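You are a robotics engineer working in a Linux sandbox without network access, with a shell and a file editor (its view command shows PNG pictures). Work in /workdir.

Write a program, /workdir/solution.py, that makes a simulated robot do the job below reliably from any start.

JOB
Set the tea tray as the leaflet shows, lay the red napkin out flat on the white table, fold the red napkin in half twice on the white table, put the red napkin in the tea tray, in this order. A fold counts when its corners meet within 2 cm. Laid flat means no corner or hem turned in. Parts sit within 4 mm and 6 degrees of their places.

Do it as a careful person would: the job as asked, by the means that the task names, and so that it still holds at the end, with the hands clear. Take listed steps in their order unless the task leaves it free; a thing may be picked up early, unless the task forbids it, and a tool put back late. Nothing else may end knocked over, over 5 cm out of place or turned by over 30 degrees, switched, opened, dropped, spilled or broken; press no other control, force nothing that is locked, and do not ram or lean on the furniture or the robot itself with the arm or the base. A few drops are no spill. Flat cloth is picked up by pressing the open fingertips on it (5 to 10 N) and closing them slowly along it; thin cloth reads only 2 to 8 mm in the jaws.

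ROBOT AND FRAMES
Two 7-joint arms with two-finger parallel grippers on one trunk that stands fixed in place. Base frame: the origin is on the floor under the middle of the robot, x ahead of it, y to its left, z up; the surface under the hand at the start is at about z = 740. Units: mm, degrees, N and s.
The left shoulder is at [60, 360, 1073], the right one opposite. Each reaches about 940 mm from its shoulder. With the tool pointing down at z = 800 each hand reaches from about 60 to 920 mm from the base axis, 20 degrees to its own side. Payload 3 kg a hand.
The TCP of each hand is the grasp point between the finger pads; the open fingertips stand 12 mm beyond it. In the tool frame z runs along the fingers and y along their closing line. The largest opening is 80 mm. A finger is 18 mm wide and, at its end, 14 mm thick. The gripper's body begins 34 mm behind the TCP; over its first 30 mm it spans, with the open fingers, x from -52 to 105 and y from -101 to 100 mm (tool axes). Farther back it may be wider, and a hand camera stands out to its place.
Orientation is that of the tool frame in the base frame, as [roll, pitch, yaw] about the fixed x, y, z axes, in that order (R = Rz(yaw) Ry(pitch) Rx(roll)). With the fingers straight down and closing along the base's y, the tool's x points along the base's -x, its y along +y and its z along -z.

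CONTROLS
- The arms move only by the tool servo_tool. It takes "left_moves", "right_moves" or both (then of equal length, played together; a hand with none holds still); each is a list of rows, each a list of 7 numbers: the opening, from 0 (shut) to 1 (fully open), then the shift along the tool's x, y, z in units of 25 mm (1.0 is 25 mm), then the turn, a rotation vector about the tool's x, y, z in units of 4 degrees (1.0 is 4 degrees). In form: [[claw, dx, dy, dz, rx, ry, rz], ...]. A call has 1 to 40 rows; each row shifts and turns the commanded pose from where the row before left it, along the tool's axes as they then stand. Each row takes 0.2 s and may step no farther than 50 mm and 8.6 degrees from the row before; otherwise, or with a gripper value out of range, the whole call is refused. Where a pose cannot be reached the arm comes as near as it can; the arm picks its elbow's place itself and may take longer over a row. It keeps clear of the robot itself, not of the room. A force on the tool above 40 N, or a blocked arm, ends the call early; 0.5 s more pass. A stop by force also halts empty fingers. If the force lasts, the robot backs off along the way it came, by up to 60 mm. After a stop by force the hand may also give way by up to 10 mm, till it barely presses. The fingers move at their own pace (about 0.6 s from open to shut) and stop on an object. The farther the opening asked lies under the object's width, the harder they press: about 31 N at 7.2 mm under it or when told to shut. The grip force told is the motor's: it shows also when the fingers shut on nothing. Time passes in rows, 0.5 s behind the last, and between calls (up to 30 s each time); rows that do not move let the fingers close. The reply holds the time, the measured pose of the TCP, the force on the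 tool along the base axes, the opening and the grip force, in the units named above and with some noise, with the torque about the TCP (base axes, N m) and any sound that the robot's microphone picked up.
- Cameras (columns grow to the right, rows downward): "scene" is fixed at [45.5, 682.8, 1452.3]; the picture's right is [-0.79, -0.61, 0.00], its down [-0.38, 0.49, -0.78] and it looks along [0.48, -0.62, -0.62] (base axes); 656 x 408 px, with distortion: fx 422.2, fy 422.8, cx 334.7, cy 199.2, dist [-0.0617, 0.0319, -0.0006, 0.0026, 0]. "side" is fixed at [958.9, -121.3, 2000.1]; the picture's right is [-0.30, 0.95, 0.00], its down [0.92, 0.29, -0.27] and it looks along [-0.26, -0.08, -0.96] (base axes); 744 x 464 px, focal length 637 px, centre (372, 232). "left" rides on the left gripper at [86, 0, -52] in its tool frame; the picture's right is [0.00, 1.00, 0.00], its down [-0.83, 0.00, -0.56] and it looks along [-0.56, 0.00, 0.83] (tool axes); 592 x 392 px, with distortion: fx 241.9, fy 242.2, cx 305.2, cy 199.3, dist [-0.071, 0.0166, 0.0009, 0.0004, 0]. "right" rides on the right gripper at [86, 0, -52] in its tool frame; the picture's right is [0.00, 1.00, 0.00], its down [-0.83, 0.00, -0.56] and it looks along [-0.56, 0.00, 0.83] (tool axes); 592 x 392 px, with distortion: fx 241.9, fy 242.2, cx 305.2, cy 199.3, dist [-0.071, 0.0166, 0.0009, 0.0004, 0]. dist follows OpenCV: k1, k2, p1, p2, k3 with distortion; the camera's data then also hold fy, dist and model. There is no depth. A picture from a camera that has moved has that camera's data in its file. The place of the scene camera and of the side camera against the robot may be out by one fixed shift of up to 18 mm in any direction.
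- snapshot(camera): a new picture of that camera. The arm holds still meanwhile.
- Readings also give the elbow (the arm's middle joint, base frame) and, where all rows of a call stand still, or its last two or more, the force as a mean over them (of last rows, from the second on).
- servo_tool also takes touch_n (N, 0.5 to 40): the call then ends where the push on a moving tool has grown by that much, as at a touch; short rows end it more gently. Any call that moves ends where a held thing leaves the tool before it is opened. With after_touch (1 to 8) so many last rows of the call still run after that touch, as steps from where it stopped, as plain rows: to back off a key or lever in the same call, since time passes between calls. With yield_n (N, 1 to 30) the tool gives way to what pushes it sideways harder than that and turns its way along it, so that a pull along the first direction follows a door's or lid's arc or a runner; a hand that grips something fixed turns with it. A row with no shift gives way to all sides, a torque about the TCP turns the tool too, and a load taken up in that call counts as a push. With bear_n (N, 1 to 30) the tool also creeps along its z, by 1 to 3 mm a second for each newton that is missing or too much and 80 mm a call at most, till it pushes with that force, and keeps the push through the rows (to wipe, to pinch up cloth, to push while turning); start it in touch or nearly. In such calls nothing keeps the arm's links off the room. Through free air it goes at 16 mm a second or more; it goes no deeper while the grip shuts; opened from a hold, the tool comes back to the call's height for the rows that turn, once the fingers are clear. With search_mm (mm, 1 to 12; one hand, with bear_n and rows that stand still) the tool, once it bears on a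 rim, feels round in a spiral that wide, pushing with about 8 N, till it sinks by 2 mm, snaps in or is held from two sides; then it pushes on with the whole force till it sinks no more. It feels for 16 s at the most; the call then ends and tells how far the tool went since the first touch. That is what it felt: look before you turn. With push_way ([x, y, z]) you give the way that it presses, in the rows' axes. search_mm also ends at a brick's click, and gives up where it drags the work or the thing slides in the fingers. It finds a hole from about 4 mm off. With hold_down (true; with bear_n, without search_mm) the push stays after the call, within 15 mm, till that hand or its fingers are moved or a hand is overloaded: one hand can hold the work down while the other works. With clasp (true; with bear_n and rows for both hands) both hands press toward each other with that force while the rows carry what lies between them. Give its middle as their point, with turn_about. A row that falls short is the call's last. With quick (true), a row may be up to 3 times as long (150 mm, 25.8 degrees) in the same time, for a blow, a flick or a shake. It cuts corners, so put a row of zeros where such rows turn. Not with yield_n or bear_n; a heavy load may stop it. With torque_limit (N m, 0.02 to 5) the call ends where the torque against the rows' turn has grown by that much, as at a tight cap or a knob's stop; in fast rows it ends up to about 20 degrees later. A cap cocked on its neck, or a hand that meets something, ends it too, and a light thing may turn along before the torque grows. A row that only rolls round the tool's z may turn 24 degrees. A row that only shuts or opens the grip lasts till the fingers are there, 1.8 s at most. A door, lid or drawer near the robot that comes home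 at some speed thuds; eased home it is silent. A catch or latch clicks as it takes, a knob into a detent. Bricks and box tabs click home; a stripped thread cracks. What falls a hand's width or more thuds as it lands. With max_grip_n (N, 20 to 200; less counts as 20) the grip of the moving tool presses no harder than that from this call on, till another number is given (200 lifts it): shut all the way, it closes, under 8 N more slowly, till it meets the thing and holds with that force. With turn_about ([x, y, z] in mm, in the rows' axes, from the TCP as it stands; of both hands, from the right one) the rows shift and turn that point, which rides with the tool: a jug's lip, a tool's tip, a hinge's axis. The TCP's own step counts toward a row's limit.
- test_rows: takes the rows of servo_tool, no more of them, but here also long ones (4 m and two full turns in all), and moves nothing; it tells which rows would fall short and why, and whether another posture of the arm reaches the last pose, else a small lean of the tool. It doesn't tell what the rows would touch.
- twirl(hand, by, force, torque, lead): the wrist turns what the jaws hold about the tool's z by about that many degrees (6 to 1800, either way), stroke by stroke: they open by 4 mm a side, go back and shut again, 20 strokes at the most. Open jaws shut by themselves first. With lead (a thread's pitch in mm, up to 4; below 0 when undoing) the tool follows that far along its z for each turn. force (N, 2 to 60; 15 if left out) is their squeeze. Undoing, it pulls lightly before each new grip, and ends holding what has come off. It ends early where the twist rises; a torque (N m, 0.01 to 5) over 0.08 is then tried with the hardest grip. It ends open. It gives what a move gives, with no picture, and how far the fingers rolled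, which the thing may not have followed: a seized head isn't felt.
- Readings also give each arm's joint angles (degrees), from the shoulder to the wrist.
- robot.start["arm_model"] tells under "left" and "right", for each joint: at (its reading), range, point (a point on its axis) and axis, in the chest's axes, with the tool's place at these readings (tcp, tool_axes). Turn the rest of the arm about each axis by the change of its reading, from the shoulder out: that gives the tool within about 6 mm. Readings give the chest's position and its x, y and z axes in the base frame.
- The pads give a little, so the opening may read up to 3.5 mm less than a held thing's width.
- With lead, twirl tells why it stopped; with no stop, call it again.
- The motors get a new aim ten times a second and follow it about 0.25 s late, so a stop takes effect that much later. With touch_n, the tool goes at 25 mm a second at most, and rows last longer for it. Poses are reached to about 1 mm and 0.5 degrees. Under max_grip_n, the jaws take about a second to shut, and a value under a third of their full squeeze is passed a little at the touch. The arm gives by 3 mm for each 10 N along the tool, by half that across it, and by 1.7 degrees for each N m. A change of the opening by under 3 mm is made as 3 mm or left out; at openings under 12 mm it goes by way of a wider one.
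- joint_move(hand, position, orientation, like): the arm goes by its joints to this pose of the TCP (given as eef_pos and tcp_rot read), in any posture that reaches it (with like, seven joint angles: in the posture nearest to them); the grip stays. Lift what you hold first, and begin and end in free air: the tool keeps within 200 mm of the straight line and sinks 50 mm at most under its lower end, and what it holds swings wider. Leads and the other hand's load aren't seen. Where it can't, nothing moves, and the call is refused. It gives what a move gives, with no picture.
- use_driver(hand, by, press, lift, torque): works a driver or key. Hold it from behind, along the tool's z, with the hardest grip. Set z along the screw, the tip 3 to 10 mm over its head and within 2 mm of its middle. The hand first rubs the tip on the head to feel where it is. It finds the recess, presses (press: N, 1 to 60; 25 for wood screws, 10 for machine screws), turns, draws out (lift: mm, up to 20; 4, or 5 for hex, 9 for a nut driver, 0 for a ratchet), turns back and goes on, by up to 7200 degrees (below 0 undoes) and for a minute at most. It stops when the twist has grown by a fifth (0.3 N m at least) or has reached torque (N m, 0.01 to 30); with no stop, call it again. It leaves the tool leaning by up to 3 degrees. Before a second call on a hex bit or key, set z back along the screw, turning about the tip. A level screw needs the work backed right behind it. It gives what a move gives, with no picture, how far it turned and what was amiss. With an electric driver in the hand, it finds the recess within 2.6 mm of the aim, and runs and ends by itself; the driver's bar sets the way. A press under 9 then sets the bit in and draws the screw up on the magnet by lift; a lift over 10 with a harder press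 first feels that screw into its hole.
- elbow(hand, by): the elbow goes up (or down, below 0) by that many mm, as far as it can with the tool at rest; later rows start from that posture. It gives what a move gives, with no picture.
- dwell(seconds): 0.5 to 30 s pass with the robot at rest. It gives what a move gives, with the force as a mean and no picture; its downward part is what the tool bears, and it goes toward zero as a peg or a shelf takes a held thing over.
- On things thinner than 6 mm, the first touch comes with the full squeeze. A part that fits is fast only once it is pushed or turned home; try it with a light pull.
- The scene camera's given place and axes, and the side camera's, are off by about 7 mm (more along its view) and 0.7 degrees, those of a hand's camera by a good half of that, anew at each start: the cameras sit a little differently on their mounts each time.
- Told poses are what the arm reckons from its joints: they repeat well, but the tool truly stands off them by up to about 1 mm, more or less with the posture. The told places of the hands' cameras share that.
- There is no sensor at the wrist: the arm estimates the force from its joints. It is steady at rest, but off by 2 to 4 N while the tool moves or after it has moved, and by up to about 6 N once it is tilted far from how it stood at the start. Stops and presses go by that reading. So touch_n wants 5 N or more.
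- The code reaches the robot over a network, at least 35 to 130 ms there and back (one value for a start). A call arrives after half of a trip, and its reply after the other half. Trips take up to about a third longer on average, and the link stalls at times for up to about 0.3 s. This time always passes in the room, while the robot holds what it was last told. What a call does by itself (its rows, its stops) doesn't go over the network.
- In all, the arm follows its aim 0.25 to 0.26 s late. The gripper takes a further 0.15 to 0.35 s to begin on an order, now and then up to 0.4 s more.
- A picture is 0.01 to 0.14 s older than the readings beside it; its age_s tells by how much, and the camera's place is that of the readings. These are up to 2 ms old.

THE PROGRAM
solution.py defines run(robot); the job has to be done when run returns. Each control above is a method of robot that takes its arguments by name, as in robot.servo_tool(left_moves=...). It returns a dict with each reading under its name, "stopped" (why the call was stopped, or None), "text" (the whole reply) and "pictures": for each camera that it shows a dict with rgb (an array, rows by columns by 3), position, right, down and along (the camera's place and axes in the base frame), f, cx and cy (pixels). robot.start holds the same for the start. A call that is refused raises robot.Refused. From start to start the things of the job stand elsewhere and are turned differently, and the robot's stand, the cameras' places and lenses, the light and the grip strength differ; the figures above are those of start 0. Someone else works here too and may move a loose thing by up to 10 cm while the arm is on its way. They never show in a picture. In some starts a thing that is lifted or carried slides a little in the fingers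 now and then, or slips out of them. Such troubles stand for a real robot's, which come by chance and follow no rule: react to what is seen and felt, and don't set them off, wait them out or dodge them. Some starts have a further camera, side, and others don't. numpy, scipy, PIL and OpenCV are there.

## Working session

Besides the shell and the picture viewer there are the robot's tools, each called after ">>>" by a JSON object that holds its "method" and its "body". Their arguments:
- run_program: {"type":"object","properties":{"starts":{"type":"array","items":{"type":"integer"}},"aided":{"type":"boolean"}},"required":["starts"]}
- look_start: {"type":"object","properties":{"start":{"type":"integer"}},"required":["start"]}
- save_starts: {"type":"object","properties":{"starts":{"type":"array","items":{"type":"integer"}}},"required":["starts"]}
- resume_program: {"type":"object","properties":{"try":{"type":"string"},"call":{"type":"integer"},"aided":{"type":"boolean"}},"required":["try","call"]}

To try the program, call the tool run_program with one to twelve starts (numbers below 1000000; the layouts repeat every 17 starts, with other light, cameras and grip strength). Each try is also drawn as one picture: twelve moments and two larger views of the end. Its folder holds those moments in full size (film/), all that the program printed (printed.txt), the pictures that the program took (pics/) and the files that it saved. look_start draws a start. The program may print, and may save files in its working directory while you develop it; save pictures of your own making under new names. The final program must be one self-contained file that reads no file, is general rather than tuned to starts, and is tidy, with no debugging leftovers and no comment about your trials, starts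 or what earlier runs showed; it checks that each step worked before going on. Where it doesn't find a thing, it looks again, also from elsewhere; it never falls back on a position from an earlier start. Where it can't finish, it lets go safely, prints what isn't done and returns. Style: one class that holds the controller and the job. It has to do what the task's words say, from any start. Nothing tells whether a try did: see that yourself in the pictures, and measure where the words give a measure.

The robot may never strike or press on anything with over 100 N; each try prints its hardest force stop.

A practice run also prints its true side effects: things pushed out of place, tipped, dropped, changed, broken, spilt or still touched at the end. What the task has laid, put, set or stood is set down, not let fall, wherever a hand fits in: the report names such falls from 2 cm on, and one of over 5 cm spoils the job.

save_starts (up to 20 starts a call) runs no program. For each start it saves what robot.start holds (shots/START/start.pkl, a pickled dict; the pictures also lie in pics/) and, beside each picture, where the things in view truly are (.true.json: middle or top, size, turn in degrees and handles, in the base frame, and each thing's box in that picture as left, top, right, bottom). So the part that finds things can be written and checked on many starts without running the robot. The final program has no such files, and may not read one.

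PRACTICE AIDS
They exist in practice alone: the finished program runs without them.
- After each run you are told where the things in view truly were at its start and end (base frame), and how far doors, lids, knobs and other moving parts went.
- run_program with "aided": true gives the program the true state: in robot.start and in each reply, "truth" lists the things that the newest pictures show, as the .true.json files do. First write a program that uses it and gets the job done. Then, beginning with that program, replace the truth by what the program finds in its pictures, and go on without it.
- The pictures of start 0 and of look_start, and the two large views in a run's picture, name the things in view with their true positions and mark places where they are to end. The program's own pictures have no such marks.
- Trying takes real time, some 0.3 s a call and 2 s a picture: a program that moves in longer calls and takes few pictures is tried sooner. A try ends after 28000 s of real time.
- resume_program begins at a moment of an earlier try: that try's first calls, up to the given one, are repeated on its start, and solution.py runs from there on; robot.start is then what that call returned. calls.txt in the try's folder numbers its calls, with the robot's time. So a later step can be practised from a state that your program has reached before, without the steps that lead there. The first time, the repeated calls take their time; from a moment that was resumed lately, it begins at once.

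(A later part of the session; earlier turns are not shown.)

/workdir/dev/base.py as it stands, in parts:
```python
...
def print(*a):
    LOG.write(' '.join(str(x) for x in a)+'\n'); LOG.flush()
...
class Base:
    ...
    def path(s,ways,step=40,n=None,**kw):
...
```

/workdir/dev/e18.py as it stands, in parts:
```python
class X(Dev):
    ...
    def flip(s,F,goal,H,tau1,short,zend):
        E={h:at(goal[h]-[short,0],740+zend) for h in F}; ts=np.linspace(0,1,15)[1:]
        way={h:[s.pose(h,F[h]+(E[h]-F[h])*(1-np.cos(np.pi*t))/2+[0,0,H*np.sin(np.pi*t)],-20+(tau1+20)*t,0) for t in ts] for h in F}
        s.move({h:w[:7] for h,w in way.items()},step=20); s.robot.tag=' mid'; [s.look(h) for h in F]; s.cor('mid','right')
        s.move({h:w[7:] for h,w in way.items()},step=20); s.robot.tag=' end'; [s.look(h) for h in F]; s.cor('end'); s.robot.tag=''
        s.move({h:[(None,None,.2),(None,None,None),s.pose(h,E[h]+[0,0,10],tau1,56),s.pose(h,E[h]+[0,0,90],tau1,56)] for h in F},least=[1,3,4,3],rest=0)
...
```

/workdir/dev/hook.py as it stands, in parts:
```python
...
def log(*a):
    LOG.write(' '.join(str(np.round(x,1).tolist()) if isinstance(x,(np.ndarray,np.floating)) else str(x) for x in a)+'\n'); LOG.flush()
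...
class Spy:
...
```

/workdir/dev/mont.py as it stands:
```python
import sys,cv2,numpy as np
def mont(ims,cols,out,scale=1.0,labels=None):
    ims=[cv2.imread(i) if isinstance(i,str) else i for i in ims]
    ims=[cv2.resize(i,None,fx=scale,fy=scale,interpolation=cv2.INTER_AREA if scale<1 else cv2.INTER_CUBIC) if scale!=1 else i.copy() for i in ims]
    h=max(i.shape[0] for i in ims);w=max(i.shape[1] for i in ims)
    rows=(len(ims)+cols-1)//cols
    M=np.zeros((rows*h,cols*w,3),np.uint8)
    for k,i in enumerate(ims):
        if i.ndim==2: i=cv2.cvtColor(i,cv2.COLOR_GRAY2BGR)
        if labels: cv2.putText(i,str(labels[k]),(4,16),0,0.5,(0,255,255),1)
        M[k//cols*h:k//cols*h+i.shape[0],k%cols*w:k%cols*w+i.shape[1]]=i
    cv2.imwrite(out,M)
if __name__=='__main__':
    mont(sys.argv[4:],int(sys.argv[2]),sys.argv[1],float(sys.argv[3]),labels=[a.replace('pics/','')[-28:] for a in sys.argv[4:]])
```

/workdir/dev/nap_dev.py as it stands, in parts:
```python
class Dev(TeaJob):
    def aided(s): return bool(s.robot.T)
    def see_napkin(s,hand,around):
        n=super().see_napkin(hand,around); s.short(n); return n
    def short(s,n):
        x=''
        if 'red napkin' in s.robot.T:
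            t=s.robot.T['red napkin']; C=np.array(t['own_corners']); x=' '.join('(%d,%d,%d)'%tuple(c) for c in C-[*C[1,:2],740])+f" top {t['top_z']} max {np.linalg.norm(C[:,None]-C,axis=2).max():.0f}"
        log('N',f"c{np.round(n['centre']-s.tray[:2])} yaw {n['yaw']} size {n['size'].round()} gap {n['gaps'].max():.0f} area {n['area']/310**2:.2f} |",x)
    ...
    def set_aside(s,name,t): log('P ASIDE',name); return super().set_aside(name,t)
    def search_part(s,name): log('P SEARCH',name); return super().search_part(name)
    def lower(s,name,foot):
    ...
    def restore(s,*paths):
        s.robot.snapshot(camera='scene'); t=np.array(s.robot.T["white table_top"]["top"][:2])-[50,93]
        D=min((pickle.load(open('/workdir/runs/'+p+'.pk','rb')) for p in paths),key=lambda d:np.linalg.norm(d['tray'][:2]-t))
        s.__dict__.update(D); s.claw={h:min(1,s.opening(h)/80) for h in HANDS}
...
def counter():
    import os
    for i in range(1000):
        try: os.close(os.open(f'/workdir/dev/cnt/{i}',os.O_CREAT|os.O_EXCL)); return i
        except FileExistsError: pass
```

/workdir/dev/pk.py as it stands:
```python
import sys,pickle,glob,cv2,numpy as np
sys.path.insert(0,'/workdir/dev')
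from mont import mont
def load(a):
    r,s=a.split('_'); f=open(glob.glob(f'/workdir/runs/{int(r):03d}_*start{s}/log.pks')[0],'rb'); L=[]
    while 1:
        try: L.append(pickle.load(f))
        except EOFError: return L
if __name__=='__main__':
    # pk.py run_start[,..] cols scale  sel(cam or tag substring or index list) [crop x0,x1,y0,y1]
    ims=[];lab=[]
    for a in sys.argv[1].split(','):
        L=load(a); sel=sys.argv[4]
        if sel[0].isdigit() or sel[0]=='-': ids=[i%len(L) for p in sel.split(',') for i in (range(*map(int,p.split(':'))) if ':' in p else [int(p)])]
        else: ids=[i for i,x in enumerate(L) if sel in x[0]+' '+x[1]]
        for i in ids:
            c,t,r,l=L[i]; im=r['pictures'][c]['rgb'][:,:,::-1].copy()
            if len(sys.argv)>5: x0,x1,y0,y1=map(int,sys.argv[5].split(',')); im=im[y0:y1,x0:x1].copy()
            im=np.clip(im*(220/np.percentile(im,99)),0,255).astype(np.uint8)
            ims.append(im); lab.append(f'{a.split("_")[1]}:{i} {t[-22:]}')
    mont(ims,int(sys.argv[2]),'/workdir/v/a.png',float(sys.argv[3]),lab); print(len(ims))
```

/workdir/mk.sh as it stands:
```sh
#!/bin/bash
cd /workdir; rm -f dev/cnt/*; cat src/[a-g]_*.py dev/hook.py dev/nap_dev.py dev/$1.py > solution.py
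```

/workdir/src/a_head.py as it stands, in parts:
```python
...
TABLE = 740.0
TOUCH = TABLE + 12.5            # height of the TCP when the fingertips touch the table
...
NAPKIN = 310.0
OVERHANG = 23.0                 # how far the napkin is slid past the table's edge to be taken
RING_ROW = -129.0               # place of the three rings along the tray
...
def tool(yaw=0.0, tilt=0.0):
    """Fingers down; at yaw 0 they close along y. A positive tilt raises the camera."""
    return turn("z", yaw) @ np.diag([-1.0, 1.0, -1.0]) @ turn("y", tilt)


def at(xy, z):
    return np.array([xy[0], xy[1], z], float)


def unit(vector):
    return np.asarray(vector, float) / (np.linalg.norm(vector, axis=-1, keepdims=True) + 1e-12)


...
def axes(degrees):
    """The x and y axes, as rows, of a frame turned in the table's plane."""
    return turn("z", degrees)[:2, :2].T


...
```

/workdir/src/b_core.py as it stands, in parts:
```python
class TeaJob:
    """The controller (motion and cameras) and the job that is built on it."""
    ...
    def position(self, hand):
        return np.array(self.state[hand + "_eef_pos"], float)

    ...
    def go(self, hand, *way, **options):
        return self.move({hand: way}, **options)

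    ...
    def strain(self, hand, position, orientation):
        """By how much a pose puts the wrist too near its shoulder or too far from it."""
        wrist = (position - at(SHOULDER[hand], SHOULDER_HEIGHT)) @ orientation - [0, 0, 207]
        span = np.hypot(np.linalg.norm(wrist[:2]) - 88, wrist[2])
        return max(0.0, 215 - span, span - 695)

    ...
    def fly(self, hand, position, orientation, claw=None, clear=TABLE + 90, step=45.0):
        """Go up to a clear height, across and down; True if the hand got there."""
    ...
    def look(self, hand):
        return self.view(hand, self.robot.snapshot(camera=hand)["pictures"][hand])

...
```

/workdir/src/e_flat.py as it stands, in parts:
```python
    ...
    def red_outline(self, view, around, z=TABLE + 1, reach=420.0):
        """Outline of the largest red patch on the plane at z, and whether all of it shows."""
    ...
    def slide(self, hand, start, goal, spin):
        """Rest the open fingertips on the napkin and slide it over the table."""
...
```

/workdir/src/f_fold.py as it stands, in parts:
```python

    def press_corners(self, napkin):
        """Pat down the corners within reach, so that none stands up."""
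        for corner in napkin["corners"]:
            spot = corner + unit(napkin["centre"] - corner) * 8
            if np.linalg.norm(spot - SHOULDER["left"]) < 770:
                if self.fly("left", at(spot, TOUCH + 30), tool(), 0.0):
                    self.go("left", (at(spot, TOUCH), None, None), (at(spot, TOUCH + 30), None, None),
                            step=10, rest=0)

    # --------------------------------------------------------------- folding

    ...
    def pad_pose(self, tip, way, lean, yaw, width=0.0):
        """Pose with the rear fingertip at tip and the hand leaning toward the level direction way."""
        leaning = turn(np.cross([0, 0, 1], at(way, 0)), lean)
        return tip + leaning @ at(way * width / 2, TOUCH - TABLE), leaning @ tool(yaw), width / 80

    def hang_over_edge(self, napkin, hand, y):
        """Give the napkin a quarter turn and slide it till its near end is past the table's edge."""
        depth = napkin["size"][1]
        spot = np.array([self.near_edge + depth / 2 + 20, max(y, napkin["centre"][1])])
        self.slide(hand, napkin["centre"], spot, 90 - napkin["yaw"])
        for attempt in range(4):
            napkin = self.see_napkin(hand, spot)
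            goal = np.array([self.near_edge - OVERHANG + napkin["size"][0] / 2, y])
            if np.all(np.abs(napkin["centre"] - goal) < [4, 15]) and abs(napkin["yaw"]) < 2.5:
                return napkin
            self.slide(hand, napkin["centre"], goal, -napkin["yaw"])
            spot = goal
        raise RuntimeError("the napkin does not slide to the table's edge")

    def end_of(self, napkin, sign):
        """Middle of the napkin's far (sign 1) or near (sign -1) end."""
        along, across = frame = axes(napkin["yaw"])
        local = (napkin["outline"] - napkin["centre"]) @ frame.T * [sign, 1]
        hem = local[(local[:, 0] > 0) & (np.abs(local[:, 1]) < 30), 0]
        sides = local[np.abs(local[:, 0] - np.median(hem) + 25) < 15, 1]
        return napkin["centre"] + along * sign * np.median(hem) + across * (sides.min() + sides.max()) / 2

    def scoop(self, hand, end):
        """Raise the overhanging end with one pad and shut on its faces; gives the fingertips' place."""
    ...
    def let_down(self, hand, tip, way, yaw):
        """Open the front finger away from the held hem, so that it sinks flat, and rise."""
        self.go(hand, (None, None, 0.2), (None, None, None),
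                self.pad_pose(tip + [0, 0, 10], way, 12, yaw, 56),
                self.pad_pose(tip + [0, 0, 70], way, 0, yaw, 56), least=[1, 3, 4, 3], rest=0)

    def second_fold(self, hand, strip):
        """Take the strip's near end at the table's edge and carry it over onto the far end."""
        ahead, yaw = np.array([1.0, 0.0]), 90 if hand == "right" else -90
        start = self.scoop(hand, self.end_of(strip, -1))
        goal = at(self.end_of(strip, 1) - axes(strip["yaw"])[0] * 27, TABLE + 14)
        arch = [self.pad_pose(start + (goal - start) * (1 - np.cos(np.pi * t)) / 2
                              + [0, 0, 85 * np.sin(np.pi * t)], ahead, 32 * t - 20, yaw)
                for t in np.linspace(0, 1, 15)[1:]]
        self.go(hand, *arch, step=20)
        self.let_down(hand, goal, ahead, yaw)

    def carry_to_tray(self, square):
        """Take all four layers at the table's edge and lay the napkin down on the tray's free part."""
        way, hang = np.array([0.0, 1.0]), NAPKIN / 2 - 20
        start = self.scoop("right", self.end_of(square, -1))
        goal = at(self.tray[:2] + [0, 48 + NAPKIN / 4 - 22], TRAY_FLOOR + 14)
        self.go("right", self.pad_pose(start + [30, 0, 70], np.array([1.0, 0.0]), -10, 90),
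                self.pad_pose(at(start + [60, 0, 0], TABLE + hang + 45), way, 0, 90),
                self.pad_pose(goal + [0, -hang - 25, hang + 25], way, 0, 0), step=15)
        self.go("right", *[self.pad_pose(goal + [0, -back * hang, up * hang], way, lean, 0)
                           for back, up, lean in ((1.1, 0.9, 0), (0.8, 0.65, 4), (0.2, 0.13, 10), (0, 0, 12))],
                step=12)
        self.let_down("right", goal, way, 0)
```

View /workdir/v/a.png

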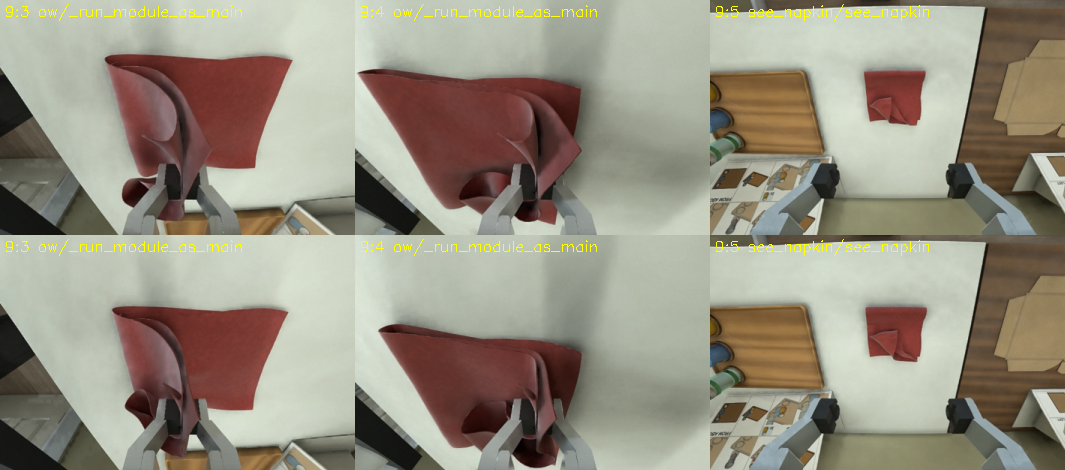

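```bash
cd /workdir && python3 - <<'E'
p='src/f_fold.py'; s=open(p).read()
a=s.index("    def press_corners"); b=s.index("    # ---------")
s=s[:a]+'''    def pat(self, hand, napkin, corners):
        """Pat down those corners that are within reach, so that none stands up."""
        for corner in corners:
            spot = at(corner + unit(napkin["centre"] - corner) * 8, TABLE)
            for tilt in (0, 12, -12, 25):
                pose = tool(0, tilt)
                low = spot - pose[:, 2] * (TOUCH - TABLE) + [0, 0, abs(tilt) / 6 + 5 * (len(corners) == 1)]
                if self.strain(hand, low + [0, 0, 30], pose) == 0:
                    if self.fly(hand, low + [0, 0, 40], pose, 0.0):
                        self.go(hand, (low, None, None), (low + [0, 0, 40], None, None), step=10, rest=0)
                    break

'''+s[b:]
s=s.replace('''            goal = np.array([self.near_edge - OVERHANG + napkin["size"][0] / 2, y])
''','''            goal = np.array([self.near_edge - OVERHANG + (napkin["centre"] - self.end_of(napkin, -1))[0], y])
''')
a=s.index("    def second_fold"); b=s.index("    def carry_to_tray")
s=s[:a]+'''    def second_fold(self, hand, strip):
        """Take the strip's near end at the table's edge and carry it over onto the far end.

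        The strip is first drawn taut. Where its far end then lies tells how deep the hem is in the jaws.
        """
        ahead, yaw, along = np.array([1.0, 0.0]), 90 if hand == "right" else -90, axes(strip["yaw"])[0]
        near, far = self.end_of(strip, -1), self.end_of(strip, 1)
        start = self.scoop(hand, near) - at(along * 16, 0)
        self.go(hand, self.pad_pose(start, ahead, -20, yaw), step=4)

        def arch(goal, shares):
            return [self.pad_pose(start + (at(goal, TABLE + 14) - start) * t * (1 + 0.15 * np.sin(np.pi * t))
                                  + [0, 0, 70 * np.sin(np.pi * t)], ahead, 36 * t - 20, yaw) for t in shares]

        self.go(hand, *arch(far - along * 45, np.linspace(0, 0.6, 9)[1:]), step=20)
        outline = self.red_outline(self.look(hand), far)[0]
        local = np.empty((0, 2)) if outline is None else (outline - far) @ axes(strip["yaw"]).T
        hem = local[(np.abs(local[:, 0] + 18) < 28) & (np.abs(local[:, 1]) < 30), 0]
        drawn = -np.median(hem) if len(hem) > 20 else 20.0
        depth = drawn - (near - start[:2]) @ along
        self.dbg = (drawn, depth, len(hem))
        goal = far - along * (drawn + depth + 4)
        self.go(hand, *arch(goal, np.linspace(0.6, 1, 8)[1:]), step=20)
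        self.dbg += (goal,)
        self.let_down(hand, at(goal, TABLE + 14), ahead, yaw)

'''+s[b:]
open(p,'w').write(s)
p='src/a_head.py'; s=open(p).read()
s=s.replace("OVERHANG = 23.0","OVERHANG = 19.0")
open(p,'w').write(s)
p='dev/nap_dev.py'; s=open(p).read()
s=s.replace("    def search_part",'''    def second_fold(s,hand,strip):
        s.C=[]; s.keep(); super().second_fold(hand,strip); s.keep(); log('F2 drawn %.1f depth %.1f n %d'%s.dbg[:3],'goal',s.dbg[3],'ends',s.end_of(strip,-1),s.end_of(strip,1))
    def keep(s):
        if s.aided(): log('C',np.array(s.robot.T['red napkin']['own_corners'],int).tolist())
    def search_part''')
s=s.replace("""x=' '.join('(%d,%d,%d)'%tuple(c) for c in C-[*C[1,:2],740])""","""x=str(C[1,:2].astype(int))+' '.join('(%d,%d,%d)'%tuple(c) for c in (C-[*C[1,:2],740]))""")
open(p,'w').write(s)
E
cat > dev/e22.py <<'E'
def run(robot):
    s=Dev(Spy(robot)); s.restore('035_start9/state_162','035_start7/state_167'); k=counter()
    hand='left' if s.tray[0]>700 else 'right'
    strip=s.see_napkin(hand,np.array([s.near_edge+140,s.position(hand)[1]]))
    s.second_fold(hand,strip)
    n=s.see_napkin(hand,strip['centre']+[70,0]); s.pat(hand,n,n['corners'][2:3]); n=s.see_napkin(hand,n['centre'])
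E
./mk.sh e22
```

```text
(no output)
```

>>> {"method": "resume_program", "body": {"try": "035_start9", "call": 162, "aided": true}}

```text
start 9: the program ran to its end; ended at 367 s after 18 calls; force stops 0; side effects: none; picture: runs/040_start9/film.png
truly, at the start (base frame, mm): tea glass middle [511.0, -114.0, 784.0], turned -93.0 degrees; tea infuser middle [504.0, -400.0, 776.0], turned 177.0 degrees; sugar pot middle [654.0, -578.0, 768.0], turned -51.0 degrees; sugar pot lid middle [539.0, -194.0, 756.0], turned 80.0 degrees; milk jug middle [540.0, -300.0, 774.0], turned 167.0 degrees; red napkin middle [666.0, 147.0, 744.0], its own corners [[705.0, 116.0, 741.0], [780.0, 322.0, 741.0], [633.0, 117.0, 741.0], [545.0, -21.0, 741.0]], 70% lying open; white table top [775.0, -217.0, 740.0], turned 90.0 degrees; tea tray top [725.0, -262.0, 747.0], turned -90.0 degrees; tea tray middle [725.0, -310.0, 750.0], turned -90.0 degrees
truly, at the end (base frame, mm): tea glass middle [812.0, -439.0, 791.0], turned -93.0 degrees; tea infuser middle [813.0, -439.0, 811.0], turned 177.0 degrees; sugar pot middle [725.0, -439.0, 775.0], turned -51.0 degrees; sugar pot lid middle [725.0, -439.0, 811.0], turned 140.0 degrees; milk jug middle [639.0, -439.0, 781.0], turned 167.0 degrees; red napkin middle [659.0, 111.0, 744.0], its own corners [[732.0, 187.0, 742.0], [735.0, 185.0, 743.0], [731.0, 182.0, 749.0], [729.0, 182.0, 741.0]], 26% lying open; white table top [775.0, -217.0, 740.0], turned 90.0 degrees; tea tray top [725.0, -262.0, 747.0], turned -90.0 degrees
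truly, parts that move: pizza box lid flap turns from 90 (shut) to 0 (open) degrees: 0 at the start, 0 to 0 on the way, 0 at the end; pizza box left lid wing turns from 90 (shut) to 0 (open) degrees: 0 at the start, 0 to 0 on the way, 0 at the end; pizza box lid turns from 90 (shut) to 0 (open) degrees: 0 at the start, 0 to 0 on the way, 0 at the end; pizza box right lid wing turns from 90 (shut) to 0 (open) degrees: 0 at the start, 0 to 0 on the way, 0 at the end
```

>>> {"method": "resume_program", "body": {"try": "035_start9", "call": 162, "aided": true}}

```text
start 9: the program ran to its end; ended at 371 s after 18 calls; force stops 0; side effects: none; picture: runs/041_start9/film.png
truly, at the start (base frame, mm): tea glass middle [511.0, -114.0, 784.0], turned -93.0 degrees; tea infuser middle [504.0, -400.0, 776.0], turned 177.0 degrees; sugar pot middle [654.0, -578.0, 768.0], turned -51.0 degrees; sugar pot lid middle [539.0, -194.0, 756.0], turned 80.0 degrees; milk jug middle [540.0, -300.0, 774.0], turned 167.0 degrees; red napkin middle [666.0, 147.0, 744.0], its own corners [[705.0, 116.0, 741.0], [780.0, 322.0, 741.0], [633.0, 117.0, 741.0], [545.0, -21.0, 741.0]], 70% lying open; white table top [775.0, -217.0, 740.0], turned 90.0 degrees; tea tray top [725.0, -262.0, 747.0], turned -90.0 degrees; tea tray middle [725.0, -310.0, 750.0], turned -90.0 degrees
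truly, at the end (base frame, mm): tea glass middle [812.0, -439.0, 791.0], turned -93.0 degrees; tea infuser middle [813.0, -439.0, 811.0], turned 177.0 degrees; sugar pot middle [725.0, -439.0, 775.0], turned -51.0 degrees; sugar pot lid middle [725.0, -439.0, 811.0], turned 140.0 degrees; milk jug middle [639.0, -439.0, 781.0], turned 167.0 degrees; red napkin middle [649.0, 111.0, 744.0], its own corners [[725.0, 186.0, 745.0], [711.0, 146.0, 743.0], [717.0, 181.0, 766.0], [721.0, 182.0, 742.0]], 26% lying open; white table top [775.0, -217.0, 740.0], turned 90.0 degrees; tea tray top [725.0, -262.0, 747.0], turned -90.0 degrees
truly, parts that move: pizza box lid flap turns from 90 (shut) to 0 (open) degrees: 0 at the start, 0 to 0 on the way, 0 at the end; pizza box left lid wing turns from 90 (shut) to 0 (open) degrees: 0 at the start, 0 to 0 on the way, 0 at the end; pizza box lid turns from 90 (shut) to 0 (open) degrees: 0 at the start, 0 to 0 on the way, 0 at the end; pizza box right lid wing turns from 90 (shut) to 0 (open) degrees: 0 at the start, 0 to 0 on the way, 0 at the end
```

```bash
cd /workdir; for r in runs/04[01]*; do echo == $r; grep -E "^(S|C|N|F2) |TEXT|STOP" $r/log.txt | cut -c1-200; done
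```

```text
== runs/040_start9
N c[-134.  420.] yaw 1.0 size [323. 161.] gap 10 area 0.50 | [441 184](308,1,6) (0,0,2) (-5,-4,-8) (305,-3,2) top 754.0 max 313
C [[749, 185, 746], [441, 184, 742], [436, 180, 732], [746, 181, 742]]
C [[732, 186, 746], [575, 160, 819], [573, 145, 808], [729, 182, 742]]
F2 drawn 14.0 depth 23.8 n 40 goal [706.0, 110.3] ends [436.2, 105.9] [747.7, 111.1]
N c[-65. 422.] yaw 3.5 size [160. 168.] gap 13 area 0.25 | [735 185](-3,2,2) (0,0,3) (-4,-3,11) (-6,-3,1) top 761.0 max 10
N c[-65. 422.] yaw 3.5 size [161. 168.] gap 13 area 0.25 | [735 185](-3,2,2) (0,0,3) (-4,-3,9) (-6,-3,1) top 761.0 max 9
== runs/041_start9
N c[-134.  420.] yaw 1.0 size [323. 161.] gap 10 area 0.50 | [441 184](308,1,6) (0,0,2) (-5,-4,-8) (305,-3,2) top 754.0 max 313
C [[749, 185, 746], [441, 184, 742], [436, 180, 732], [746, 181, 742]]
C [[724, 186, 746], [642, 115, 791], [573, 148, 819], [721, 182, 742]]
F2 drawn 22.5 depth 32.3 n 40 goal [689.0, 110.0] ends [436.2, 105.9] [747.7, 111.1]
N c[-76. 422.] yaw 0.0 size [165. 162.] gap 9 area 0.25 | [711 146](14,40,5) (0,0,3) (2,31,37) (10,36,2) top 777.0 max 46
N c[-75. 422.] yaw 0.0 size [166. 162.] gap 10 area 0.25 | [711 146](14,40,5) (0,0,3) (6,35,26) (10,36,2) top 766.0 max 42
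```

```bash
cd /workdir && python3 - <<'E'
import sys; sys.path.insert(0,'dev')
from pk import *
ims=[]
for a in ('040_9','041_9'):
    L=load(a)
    for i,crop in ((2,(100,492,20,392)),(4,(230,400,80,240))):
        im=L[i][2]['pictures'][L[i][0]]['rgb'][:,:,::-1][crop[2]:crop[3],crop[0]:crop[1]]
        im=np.clip(im*(260/np.percentile(im,99)),0,255).astype(np.uint8); ims.append(cv2.resize(im,(330,312),interpolation=cv2.INTER_CUBIC))
mont(ims,4,'v/a.png')
E
```

```text
(no output)
```

View /workdir/v/a.png

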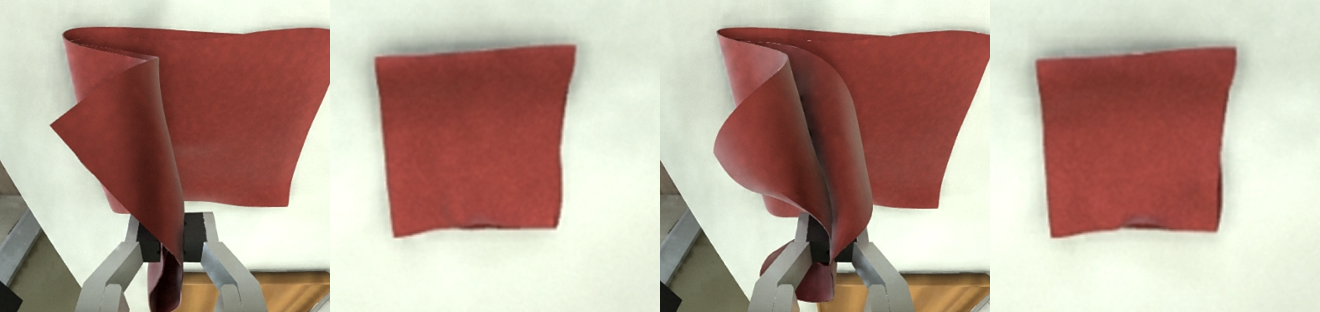

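```bash
cd /workdir && for r in 016 017 018 019 020 021 024 025 026 027; do f=$(ls -d runs/${r}_*); echo "== $f"; awk '/^def run/{p=1} p' $f/solution.py | cut -c1-210 | head -16; grep -E "^(NAP|N )" $f/log.txt | tail -2 | cut -c1-170; done | head -190
```

```text
== runs/016_start12
def run(robot):
    s=X(Spy(robot)); s.resumed(); k=counter()
    V=[(10,20,56,10,0),(35,20,56,10,0),(22,20,72,12,6),(75,None,64,10,0),(105,None,64,10,0)][k]; log('VAR',k,V)
    loop,side,w,N,apart=V; C=s.now('turned')
    a,b=(C[0]+C[3])/2,(C[1]+C[2])/2; u=unit(b-a); v=np.array([-u[1],u[0]]); yaw=heading(u); m=(a+b)/2
    if side: s.midfold({'left':m+v*(153-loop),'right':m+v*side},{'left':tool(yaw-90,-15),'right':tool(yaw+90,-15)},u,w,N,6,apart); s.park('right')
    else: s.midfold({'left':m+v*(153-loop)},{'left':tool(yaw-90)},u,w,N,6)
    n=s.see_napkin(s.work_spot()); C=s.truth('fold2'); log('ERR2',C-C.mean(0),np.linalg.norm(C[:,None]-C,axis=2).max())
NAP c[-139.  382.] yaw -5.0 size [165. 181.] gap 32 area 0.26 [[-129, 291, 1], [-80, 317, 1], [-60, 332, 1], [-61, 324, 1]] open 0.27 top 765.0 
NAP fold2 [[-129, 291, 1], [-80, 317, 1], [-60, 332, 1], [-61, 324, 1]] open 0.27 top 765.0 
== runs/017_start12
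def run(robot):
    s=X(Spy(robot)); s.resumed(); k=counter()
    V=[(25,20,56,20,6),(25,20,56,5,6),(25,20,80,10,6),(25,20,56,10,20),(25,20,72,20,1)][k]; log('VAR',k,V)
    loop,side,w,N,rows=V; C=np.array(s.robot.T['red napkin']['own_corners'])[:,:2]
    a,b=(C[0]+C[3])/2,(C[1]+C[2])/2; u=s.u=unit(b-a); v=s.v=np.array([-u[1],u[0]]); yaw=heading(u); m=s.m=(a+b)/2; s.cor('start')
    s.midfold({'left':m+v*(153-loop),'right':m+v*side},{'left':tool(yaw-90,-15),'right':tool(yaw+90,-15)},w,N,rows,4); s.park('right')
    n=s.see_napkin(s.work_spot()); s.cor('fold2')
NAP c[-118.  426.] yaw -0.5 size [179. 201.] gap 43 area 0.27 [[-58, 330, 1], [-53, 362, 2], [-24, 429, 1], [-120, 460, 1]] open 0.29 top 785.0 
== runs/018_start12
def run(robot):
    s=X(Spy(robot)); s.resumed(); k=counter()
    V=[(25,20,56,20,6),(25,20,56,5,6),(25,20,80,10,6),(25,20,56,10,20),(25,20,72,20,1)][k]; log('VAR',k,V)
    loop,side,w,N,rows=V; C=np.array(s.robot.T['red napkin']['own_corners'])[:,:2]
    a,b=(C[0]+C[3])/2,(C[1]+C[2])/2; u=s.u=unit(b-a); v=s.v=np.array([-u[1],u[0]]); yaw=heading(u); m=s.m=(a+b)/2; s.cor('start')
    s.midfold({'left':m+v*(153-loop),'right':m+v*side},{'left':tool(yaw-90,-15),'right':tool(yaw+90,-15)},w,N,rows,4); s.park('right')
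    n=s.see_napkin(s.work_spot()); s.cor('fold2')
NAP c[-127.  421.] yaw 5.0 size [181. 165.] gap 35 area 0.23 [[-69, 348, 1], [-67, 350, 2], [-32, 403, 1], [-114, 394, 0]] open 0.25 top 783.0 
== runs/019_start12
def run(robot):
    s=X(Spy(robot)); s.resumed(); k=counter()
    V=[(25,20,56,20,6),(25,20,56,5,6),(25,20,80,10,6),(25,20,56,10,20),(25,20,72,20,1)][k]; log('VAR',k,V)
    loop,side,w,N,rows=V; C=np.array(s.robot.T['red napkin']['own_corners'])[:,:2]
    a,b=(C[0]+C[3])/2,(C[1]+C[2])/2; u=s.u=unit(b-a); v=s.v=np.array([-u[1],u[0]]); yaw=heading(u); m=s.m=(a+b)/2; s.cor('start')
    s.midfold({'left':m+v*(153-loop),'right':m+v*side},{'left':tool(yaw-90,-15),'right':tool(yaw+90,-15)},w,N,rows,4); s.park('right')
    n=s.see_napkin(s.work_spot()); s.cor('fold2')
NAP c[-144.  402.] yaw 3.5 size [167. 153.] gap 10 area 0.25 [[-89, 333, 1], [-71, 335, 4], [-56, 343, 1], [-85, 344, 1]] open 0.27 top 767.0 
== runs/020_start12
def run(robot):
    s=X(Spy(robot)); s.resumed(); k=counter()
    V=[(25,20,56,20,6),(25,20,56,5,6),(25,20,80,10,6),(25,20,56,10,20),(25,20,72,20,1)][k]; log('VAR',k,V)
    loop,side,w,N,rows=V; C=np.array(s.robot.T['red napkin']['own_corners'])[:,:2]
    a,b=(C[0]+C[3])/2,(C[1]+C[2])/2; u=s.u=unit(b-a); v=s.v=np.array([-u[1],u[0]]); yaw=heading(u); m=s.m=(a+b)/2; s.cor('start')
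    s.midfold({'left':m+v*(153-loop),'right':m+v*side},{'left':tool(yaw-90,-15),'right':tool(yaw+90,-15)},w,N,rows,4); s.park('right')
    n=s.see_napkin(s.work_spot()); s.cor('fold2')
NAP c[-133.  407.] yaw 4.0 size [160. 161.] gap 15 area 0.23 [[-95, 329, 1], [-62, 345, 9], [-53, 356, 1], [-66, 367, 4]] open 0.26 top 778.0 
== runs/021_start12
def run(robot):
    s=X(Spy(robot)); s.resumed(); k=counter()
    V=[(25,20,56,20,6),(25,20,56,5,6),(25,20,80,10,6),(25,20,56,10,20),(25,20,72,20,1)][k]; log('VAR',k,V)
    loop,side,w,N,rows=V; C=np.array(s.robot.T['red napkin']['own_corners'])[:,:2]
    a,b=(C[0]+C[3])/2,(C[1]+C[2])/2; u=s.u=unit(b-a); v=s.v=np.array([-u[1],u[0]]); yaw=heading(u); m=s.m=(a+b)/2; s.cor('start')
    s.midfold({'left':m+v*(153-loop),'right':m+v*side},{'left':tool(yaw-90,-15),'right':tool(yaw+90,-15)},w,N,rows,4); s.park('right')
    n=s.see_napkin(s.work_spot()); s.cor('fold2')
NAP c[-147.  395.] yaw 5.5 size [166. 168.] gap 23 area 0.25 [[-97, 315, 1], [-72, 334, 1], [-61, 350, 1], [-85, 328, 1]] open 0.27 top 765.0 
== runs/024_start12
def run(robot):
    s=X(Spy(robot)); s.resumed()
    for i,v in enumerate([(45,22,15,2),(30,22,15,3),(20,20,14,4),(15,18,11,5)]): s.scoop(*v,f'S{i}')
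NAP c[-61. 404.] yaw 2.0 size [310. 155.] gap 10 area 0.47 [[-220, 327, 2], [89, 339, 2], [98, 344, 1], [-215, 331, 1]] open 0.5 top 754.0 
== runs/025_start12
def run(robot):
    s=X(Spy(robot)); s.resumed(); k=counter()
    C=s.cor('start'); n=s.see_napkin(s.work_spot()); st=n['centre']; u=C[1]-C[0]+C[2]-C[3]
    s.slide(st,st+[s.near_edge-30-C[[0,3],0].mean(),0],-heading(u),yaw=0,claw=.8); s.park('left'); C=s.cor('edge'); log('CALL',s.robot.n,C[0,0]-s.near_edge)
    a,b=C[[0,3],:2].mean(0),C[[1,2],:2].mean(0); u=unit(b-a); v=np.array([-u[1],u[0]])
    F=s.scoop({'right':a+v*16,'left':a+v*132})
    s.flip(F,{'right':b+v*16,'left':b+v*132},85,12,22,14); s.park('right'); s.see_napkin(s.work_spot()); s.cor('fold2')
NAP c[-61. 404.] yaw 2.0 size [310. 155.] gap 10 area 0.47 [[-220, 327, 2], [89, 339, 2], [98, 344, 1], [-215, 331, 1]] open 0.5 top 754.0 
== runs/026_start12
def run(robot):
    s=X(Spy(robot)); s.resumed(); k=counter(); C=s.cor('edge')
    off,H,short=[(45,85,22),(72,85,22),(58,70,20)][k%3]; log('VAR',off,H,short)
    a,b=C[[0,3],:2].mean(0),C[[1,2],:2].mean(0); u=unit(b-a); v=np.array([-u[1],u[0]])
    F=s.scoop({'right':a+v*off})
    s.flip(F,{'right':b+v*off},H,12,short,14); s.park('right'); s.see_napkin(s.work_spot()); s.cor('fold2')
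NAP c[-52. 403.] yaw 0.0 size [153. 158.] gap 9 area 0.23 [[29, 333, 1], [13, 331, 2], [22, 336, 1], [15, 336, 3]] open 0.27 top 760.0 
== runs/027_start12
def run(robot):
    s=X(Spy(robot)); s.resumed(); k=counter(); C=s.cor('edge')
    off,H,short=[(45,85,22),(72,85,22),(58,70,20)][k%3]; log('VAR',off,H,short)
    a,b=C[[0,3],:2].mean(0),C[[1,2],:2].mean(0); u=unit(b-a); v=np.array([-u[1],u[0]])
    F=s.scoop({'right':a+v*off})
    s.flip(F,{'right':b+v*off},H,12,short,14); s.park('right'); s.see_napkin(s.work_spot()); s.cor('fold2')
NAP c[-52. 403.] yaw 0.0 size [153. 158.] gap 9 area 0.23 [[29, 335, 1], [13, 331, 2], [22, 336, 1], [16, 337, 3]] open 0.27 top 760.0 
```

```bash
cd /workdir && cat > dev/flip.py <<'E'
VARS={'A':dict(H=70,lean=lambda t:36*t-20,off=0),
 'B':dict(H=70,lean=lambda t:np.interp(t,[0,.12,.7,1],[-20,-30,-30,16]),off=0),
 'C':dict(H=45,lean=lambda t:np.interp(t,[0,.15,.7,1],[-20,-25,-25,16]),off=0),
 'D':dict(H=70,lean=lambda t:np.interp(t,[0,.12,.7,1],[-20,-30,-30,16]),off=14),
}
def trial(s,hand,y,name,last=False):
    v=VARS[name]; spot=np.array([s.near_edge+140,y])
    for i in range(4):
        strip=TeaJob.see_napkin(s,hand,spot)
        goal=np.array([s.near_edge - OVERHANG + (strip["centre"] - s.end_of(strip, -1))[0], y])
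        if np.all(np.abs(strip["centre"] - goal) < [4, 25]) and abs(strip["yaw"]) < 3: break
        s.slide(hand, strip["centre"], goal, -strip["yaw"])
    C0=np.array(s.robot.T['red napkin']['own_corners']); o=np.argsort(C0[:,0])[::-1]; C0=C0[o]
    if np.linalg.norm(C0[2]-C0[3])>22 or np.linalg.norm(C0[0]-C0[1])>22: log('T bad start',C0.astype(int).tolist()); return False
    ahead, yaw, (along,across) = np.array([1.0, 0.0]), 90 if hand == "right" else -90, axes(strip["yaw"])
    near, far = s.end_of(strip, -1)+across*v['off'], s.end_of(strip, 1)+across*v['off']
    start = s.scoop(hand, near) - at(along * v.get('pull',16), 0)
    s.go(hand, s.pad_pose(start, ahead, -20, yaw), step=4)
    def tip(goal,t): return start + (at(goal, TABLE + 14) - start) * t * (1 + 0.15 * np.sin(np.pi * t)) + [0, 0, v['H'] * np.sin(np.pi * t)]
    def arch(goal, shares): return [s.pad_pose(tip(goal,t), ahead, v['lean'](t), yaw) for t in shares]
    def rel(p):
        s.robot.tag=' '+name; s.robot.snapshot(camera=hand); s.robot.tag=''; C=np.array(s.robot.T['red napkin']['own_corners'])[o]; return C, ' '.join('(%d,%d,%d)'%(c[0]-p[0],c[1]-c0[1],c[2]-p[2]) for c,c0 in zip(C[2:],C0[2:]))
    s.go(hand, *arch(far - along * 45, np.linspace(0, 0.6, 9)[1:]), step=20)
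    C,mid=rel(tip(far-along*45,.6)); drawn=(C0-C)[:2,0].mean()-2.5; depth = drawn - (near - start[:2]) @ along
    goal = far - along * (drawn + depth + 4)
    s.go(hand, *arch(goal, np.linspace(0.6, 1, 8)[1:]), step=20)
    C,end=rel(tip(goal,1)); log('T',name,'drawn %.0f depth %.0f'%(drawn,depth),'mid',mid,'end',end)
    if last:
        s.let_down(hand, at(goal, TABLE + 14), ahead, yaw); s.see_napkin(hand,strip['centre']+[70,0]); return True
    back=[s.pad_pose(start+[-8,0,0]+(at(goal,TABLE+14)-start+[8,0,0])*t+[0,0,80*np.sin(np.pi*t)],ahead,30*t-20,yaw) for t in np.linspace(1,0,12)[1:]]
    s.go(hand,*back,s.pad_pose(start+[25,0,0],ahead,-20,yaw),step=30) if 0 else s.go(hand,*back,step=30)
    s.go(hand,(None,None,.3),(None,None,None),s.pad_pose(start+[-25,0,10],ahead,-20,yaw,50),s.pad_pose(start+[-35,0,70],ahead,-10,yaw,50),least=[1,3,3,3],rest=0)
    return True
E
cat dev/flip.py > dev/e23.py; cat >> dev/e23.py <<'E'
def run(robot):
    s=Dev(Spy(robot)); s.restore('035_start9/state_162','035_start7/state_167'); k=counter()
    hand='left' if s.tray[0]>700 else 'right'; y=s.position(hand)[1]
    for i,n in enumerate('BCDABCDB'):
        if not trial(s,hand,y,n,i==7): break
E
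./mk.sh e23
```

```text
(no output)
```

>>> {"method": "resume_program", "body": {"try": "035_start9", "call": 162, "aided": true}}

```text
start 9: the program ran to its end; ended at 365 s after 16 calls; force stops 0; side effects: none; picture: runs/042_start9/film.png
truly, at the start (base frame, mm): tea glass middle [511.0, -114.0, 784.0], turned -93.0 degrees; tea infuser middle [504.0, -400.0, 776.0], turned 177.0 degrees; sugar pot middle [654.0, -578.0, 768.0], turned -51.0 degrees; sugar pot lid middle [539.0, -194.0, 756.0], turned 80.0 degrees; milk jug middle [540.0, -300.0, 774.0], turned 167.0 degrees; red napkin middle [666.0, 147.0, 744.0], its own corners [[705.0, 116.0, 741.0], [780.0, 322.0, 741.0], [633.0, 117.0, 741.0], [545.0, -21.0, 741.0]], 70% lying open; white table top [775.0, -217.0, 740.0], turned 90.0 degrees; tea tray top [725.0, -262.0, 747.0], turned -90.0 degrees; tea tray middle [725.0, -310.0, 750.0], turned -90.0 degrees
truly, at the end (base frame, mm): tea glass middle [812.0, -439.0, 791.0], turned -93.0 degrees; tea infuser middle [813.0, -439.0, 811.0], turned 177.0 degrees; sugar pot middle [725.0, -439.0, 775.0], turned -51.0 degrees; sugar pot lid middle [725.0, -439.0, 811.0], turned 140.0 degrees; milk jug middle [639.0, -439.0, 781.0], turned 167.0 degrees; red napkin middle [567.0, 109.0, 739.0], its own corners [[722.0, 188.0, 746.0], [426.0, 180.0, 713.0], [443.0, 171.0, 701.0], [719.0, 184.0, 742.0]], 49% lying open; white table top [775.0, -217.0, 740.0], turned 90.0 degrees; tea tray top [725.0, -262.0, 747.0], turned -90.0 degrees
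truly, parts that move: pizza box lid flap turns from 90 (shut) to 0 (open) degrees: 0 at the start, 0 to 0 on the way, 0 at the end
```

```bash
cd /workdir; for r in runs/042*; do echo == $r; grep -E "^(S|T|N|F2) |TEXT|STOP" $r/log.txt | cut -c1-200; done
```

```text
== runs/042_start9
T B drawn 14 depth 25 mid (-54,-42,-22) (-42,-51,-37) end (26,-4,9) (-42,-22,-9)
T bad start [[722, 188, 746], [719, 184, 742], [443, 171, 701], [426, 180, 713]]
```

```bash
cd /workdir && python3 - <<'E'
p='dev/flip.py'; s=open(p).read()
a=s.index("    back=[")
s=s[:a]+'''    e=start+[50,0,-4]
    back=[s.pad_pose(e+(at(goal,TABLE+14)-e)*t+[0,0,70*np.sin(np.pi*t)],ahead,28*t-12,yaw) for t in np.linspace(1,0,12)[1:]]
    s.go(hand,*back,step=30); s.let_down(hand,e,-ahead,yaw)
    return True
'''
open(p,'w').write(s)
E
cat dev/flip.py > dev/e23.py; cat >> dev/e23.py <<'E'
def run(robot):
    s=Dev(Spy(robot)); s.restore('035_start9/state_162','035_start7/state_167'); k=counter()
    hand='left' if s.tray[0]>700 else 'right'; y=s.position(hand)[1]
    for i,n in enumerate('CDBACDBA'):
        if not trial(s,hand,y,n,i==7): break
E
./mk.sh e23
```

```text
(no output)
```

>>> {"method": "resume_program", "body": {"try": "035_start9", "call": 162, "aided": true}}

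```text
start 9: the program ran to its end; ended at 636 s after 157 calls; force stops 0; side effects: none; picture: runs/043_start9/film.png
truly, at the start (base frame, mm): tea glass middle [511.0, -114.0, 784.0], turned -93.0 degrees; tea infuser middle [504.0, -400.0, 776.0], turned 177.0 degrees; sugar pot middle [654.0, -578.0, 768.0], turned -51.0 degrees; sugar pot lid middle [539.0, -194.0, 756.0], turned 80.0 degrees; milk jug middle [540.0, -300.0, 774.0], turned 167.0 degrees; red napkin middle [666.0, 147.0, 744.0], its own corners [[705.0, 116.0, 741.0], [780.0, 322.0, 741.0], [633.0, 117.0, 741.0], [545.0, -21.0, 741.0]], 70% lying open; white table top [775.0, -217.0, 740.0], turned 90.0 degrees; tea tray top [725.0, -262.0, 747.0], turned -90.0 degrees; tea tray middle [725.0, -310.0, 750.0], turned -90.0 degrees
truly, at the end (base frame, mm): tea glass middle [812.0, -439.0, 791.0], turned -93.0 degrees; tea infuser middle [813.0, -439.0, 811.0], turned 177.0 degrees; sugar pot middle [725.0, -439.0, 775.0], turned -51.0 degrees; sugar pot lid middle [725.0, -439.0, 811.0], turned 140.0 degrees; milk jug middle [639.0, -439.0, 781.0], turned 167.0 degrees; red napkin middle [487.0, 108.0, 748.0], its own corners [[501.0, 192.0, 744.0], [558.0, 175.0, 741.0], [507.0, 168.0, 780.0], [498.0, 187.0, 741.0]], 21% lying open; white table top [775.0, -217.0, 740.0], turned 90.0 degrees; tea tray top [725.0, -262.0, 747.0], turned -90.0 degrees
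truly, parts that move: pizza box lid flap turns from 90 (shut) to 0 (open) degrees: 0 at the start, 0 to 0 on the way, 0 at the end; pizza box right lid wing turns from 90 (shut) to 0 (open) degrees: 0 at the start, 0 to 0 on the way, 0 at the end; pizza box lid turns from 90 (shut) to 0 (open) degrees: 0 at the start, 0 to 0 on the way, 0 at the end
```

```bash
cd /workdir; for r in runs/043*; do echo == $r; grep -E "^(S|T|N|F2) |TEXT|STOP" $r/log.txt | cut -c1-200; done
```

```text
== runs/043_start9
T C drawn 16 depth 26 mid (-52,-33,-17) (-44,-40,-31) end (29,-6,6) (-44,-24,-10)
T D drawn -2 depth 8 mid (-34,-48,-33) (-45,-30,0) end (-39,-17,-6) (-22,-18,34)
T B drawn 0 depth 13 mid (-34,-22,-26) (-25,-40,-40) end (36,-10,5) (-34,-12,-9)
T A drawn -2 depth 9 mid (-43,-29,-11) (-43,-32,-7) end (-29,-8,-8) (18,-2,29)
T C drawn 31 depth 42 mid (-27,2,17) (-23,5,24) end (2,4,32) (41,-12,23)
T D drawn 28 depth 41 mid (85,-14,-82) (0,-1,-1) end (96,-12,-13) (12,-14,16)
T bad start [[558, 175, 741], [507, 168, 780], [501, 192, 744], [498, 187, 741]]
```

```bash
cd /workdir && python3 - <<'E'
import sys; sys.path.insert(0,'dev')
from pk import *
L=load('043_9'); ims=[];lab=[]
idx=[i for i,x in enumerate(L) if x[1][-2]==' ']
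for k in range(0,len(idx),2):
    for i,crop in ((idx[k]-1,(190,420,10,270)),(idx[k],(130,480,20,392)),(idx[k+1],(130,480,20,392))):
        im=L[i][2]['pictures'][L[i][0]]['rgb'][:,:,::-1][crop[2]:crop[3],crop[0]:crop[1]]
        im=np.clip(im*(260/np.percentile(im,99)),0,255).astype(np.uint8); ims.append(cv2.resize(im,(190,200),interpolation=cv2.INTER_AREA)); lab.append(L[i][1][-1])
    print(np.array([x for x in L[idx[k]-1][2]['truth'] if x['name']=='red napkin'][0]['own_corners'],int).tolist())
ims=[ims[3*c+r] for r in range(3) for c in range(len(ims)//3)]
mont(ims,len(ims)//3,'v/a.png')
E
grep "scoop" runs/043_start9/log.txt | awk 'NR%4==2' | cut -c1-90
```

```text
[[749, 185, 746], [441, 184, 742], [436, 180, 732], [746, 181, 742]]
[[683, 178, 746], [431, 181, 737], [433, 176, 730], [680, 174, 742]]
[[647, 183, 746], [429, 180, 735], [428, 174, 727], [644, 179, 742]]
[[607, 187, 746], [437, 181, 741], [444, 171, 728], [603, 182, 742]]
[[581, 190, 746], [428, 169, 748], [433, 166, 745], [577, 186, 742]]
[[533, 191, 745], [466, 179, 762], [456, 179, 761], [529, 187, 742]]
  #5 [337] scoop/trial left n=5 [464.5, 105.7, 750.2] [160.4, 0.1, 89.9] F [-1.3, -0.1, 1.
  #30 [388] scoop/trial left n=5 [464.1, 119.0, 750.4] [160.1, 0.0, 89.7] F [-1.9, 0.2, 1.
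  #55 [438] scoop/trial left n=5 [459.8, 109.6, 750.2] [160.0, -0.3, 90.3] F [-2.4, -0.2, 
  #74 [478] scoop/trial left n=5 [462.7, 111.2, 750.8] [160.2, 0.2, 90.2] F [-3.3, 0.9, 1.
  #105 [536] scoop/trial left n=5 [464.4, 114.8, 751.1] [160.2, 0.1, 89.8] F [-3.0, 1.2, 0
  #140 [602] scoop/trial left n=5 [456.7, 127.9, 750.5] [160.1, 0.1, 90.1] F [-2.4, 0.3, 0
```

View /workdir/v/a.png

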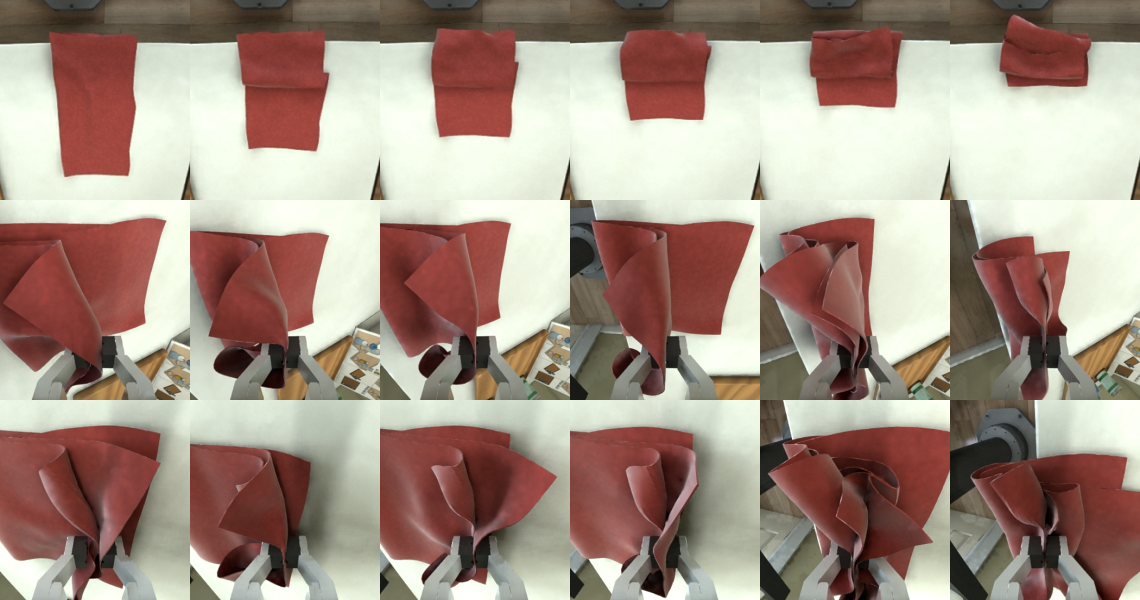

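```bash
cd /workdir && cat > dev/e24.py <<'E'
def run(robot):
    s=Dev(Spy(robot)); s.restore('035_start9/state_162','035_start7/state_167'); k=counter()
    hand='left' if s.tray[0]>700 else 'right'; y=s.position(hand)[1]
    H,pull,t1=[(38,16,.3),(30,16,.2),(38,0,.3),(46,16,.2)][k%4]
    strip=TeaJob.see_napkin(s,hand,np.array([s.near_edge+140,y]))
    C0=np.array(s.robot.T['red napkin']['own_corners']); o=np.argsort(C0[:,0])[::-1]; C0=C0[o]
    ahead, yaw, (along,across) = np.array([1.0, 0.0]), 90 if hand == "right" else -90, axes(strip["yaw"])
    near, far = s.end_of(strip, -1), s.end_of(strip, 1)
    start = s.scoop(hand, near) - at(along * pull, 0)
    s.go(hand, s.pad_pose(start, ahead, -20, yaw), step=4)
    def tip(goal,t): return at(start[:2]+(goal-start[:2])*t, np.interp(t,[0,.12,.85,1],[start[2],TABLE+H,TABLE+H,TABLE+14]))
    def arch(goal, shares): return [s.pad_pose(tip(goal,t), ahead, np.interp(t,[0,t1,1],[-20,8,16]), yaw) for t in shares]
    def rel(p):
        s.robot.snapshot(camera=hand); C=np.array(s.robot.T['red napkin']['own_corners'])[o]; return C, ' '.join('(%d,%d,%d)'%(c[0]-p[0],c[1]-c0[1],c[2]-p[2]) for c,c0 in zip(C[2:],C0[2:]))+' far %.0f'%(C-C0)[:2,0].mean()
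    g=far-along*45; C,a=rel(start)
    s.go(hand, *arch(g, np.linspace(0, 0.24, 5)[1:]), step=20); C,b=rel(tip(g,.24))
    s.go(hand, *arch(g, np.linspace(0.24, .6, 6)[1:]), step=20); C,mid=rel(tip(g,.6)); drawn=(C0-C)[:2,0].mean()-2.5; depth = drawn - (near - start[:2]) @ along
    goal = far - along * (drawn + depth + 4)
    s.go(hand, *arch(goal, np.linspace(0.6, 1, 8)[1:]), step=20)
    C,end=rel(tip(goal,1)); log('T',H,pull,t1,'depth %.0f'%depth,'|',a,'|',b,'|',mid,'|',end)
    s.let_down(hand, at(goal, TABLE + 14), ahead, yaw); s.see_napkin(hand,strip['centre']+[70,0])
E
./mk.sh e24
```

```text
(no output)
```

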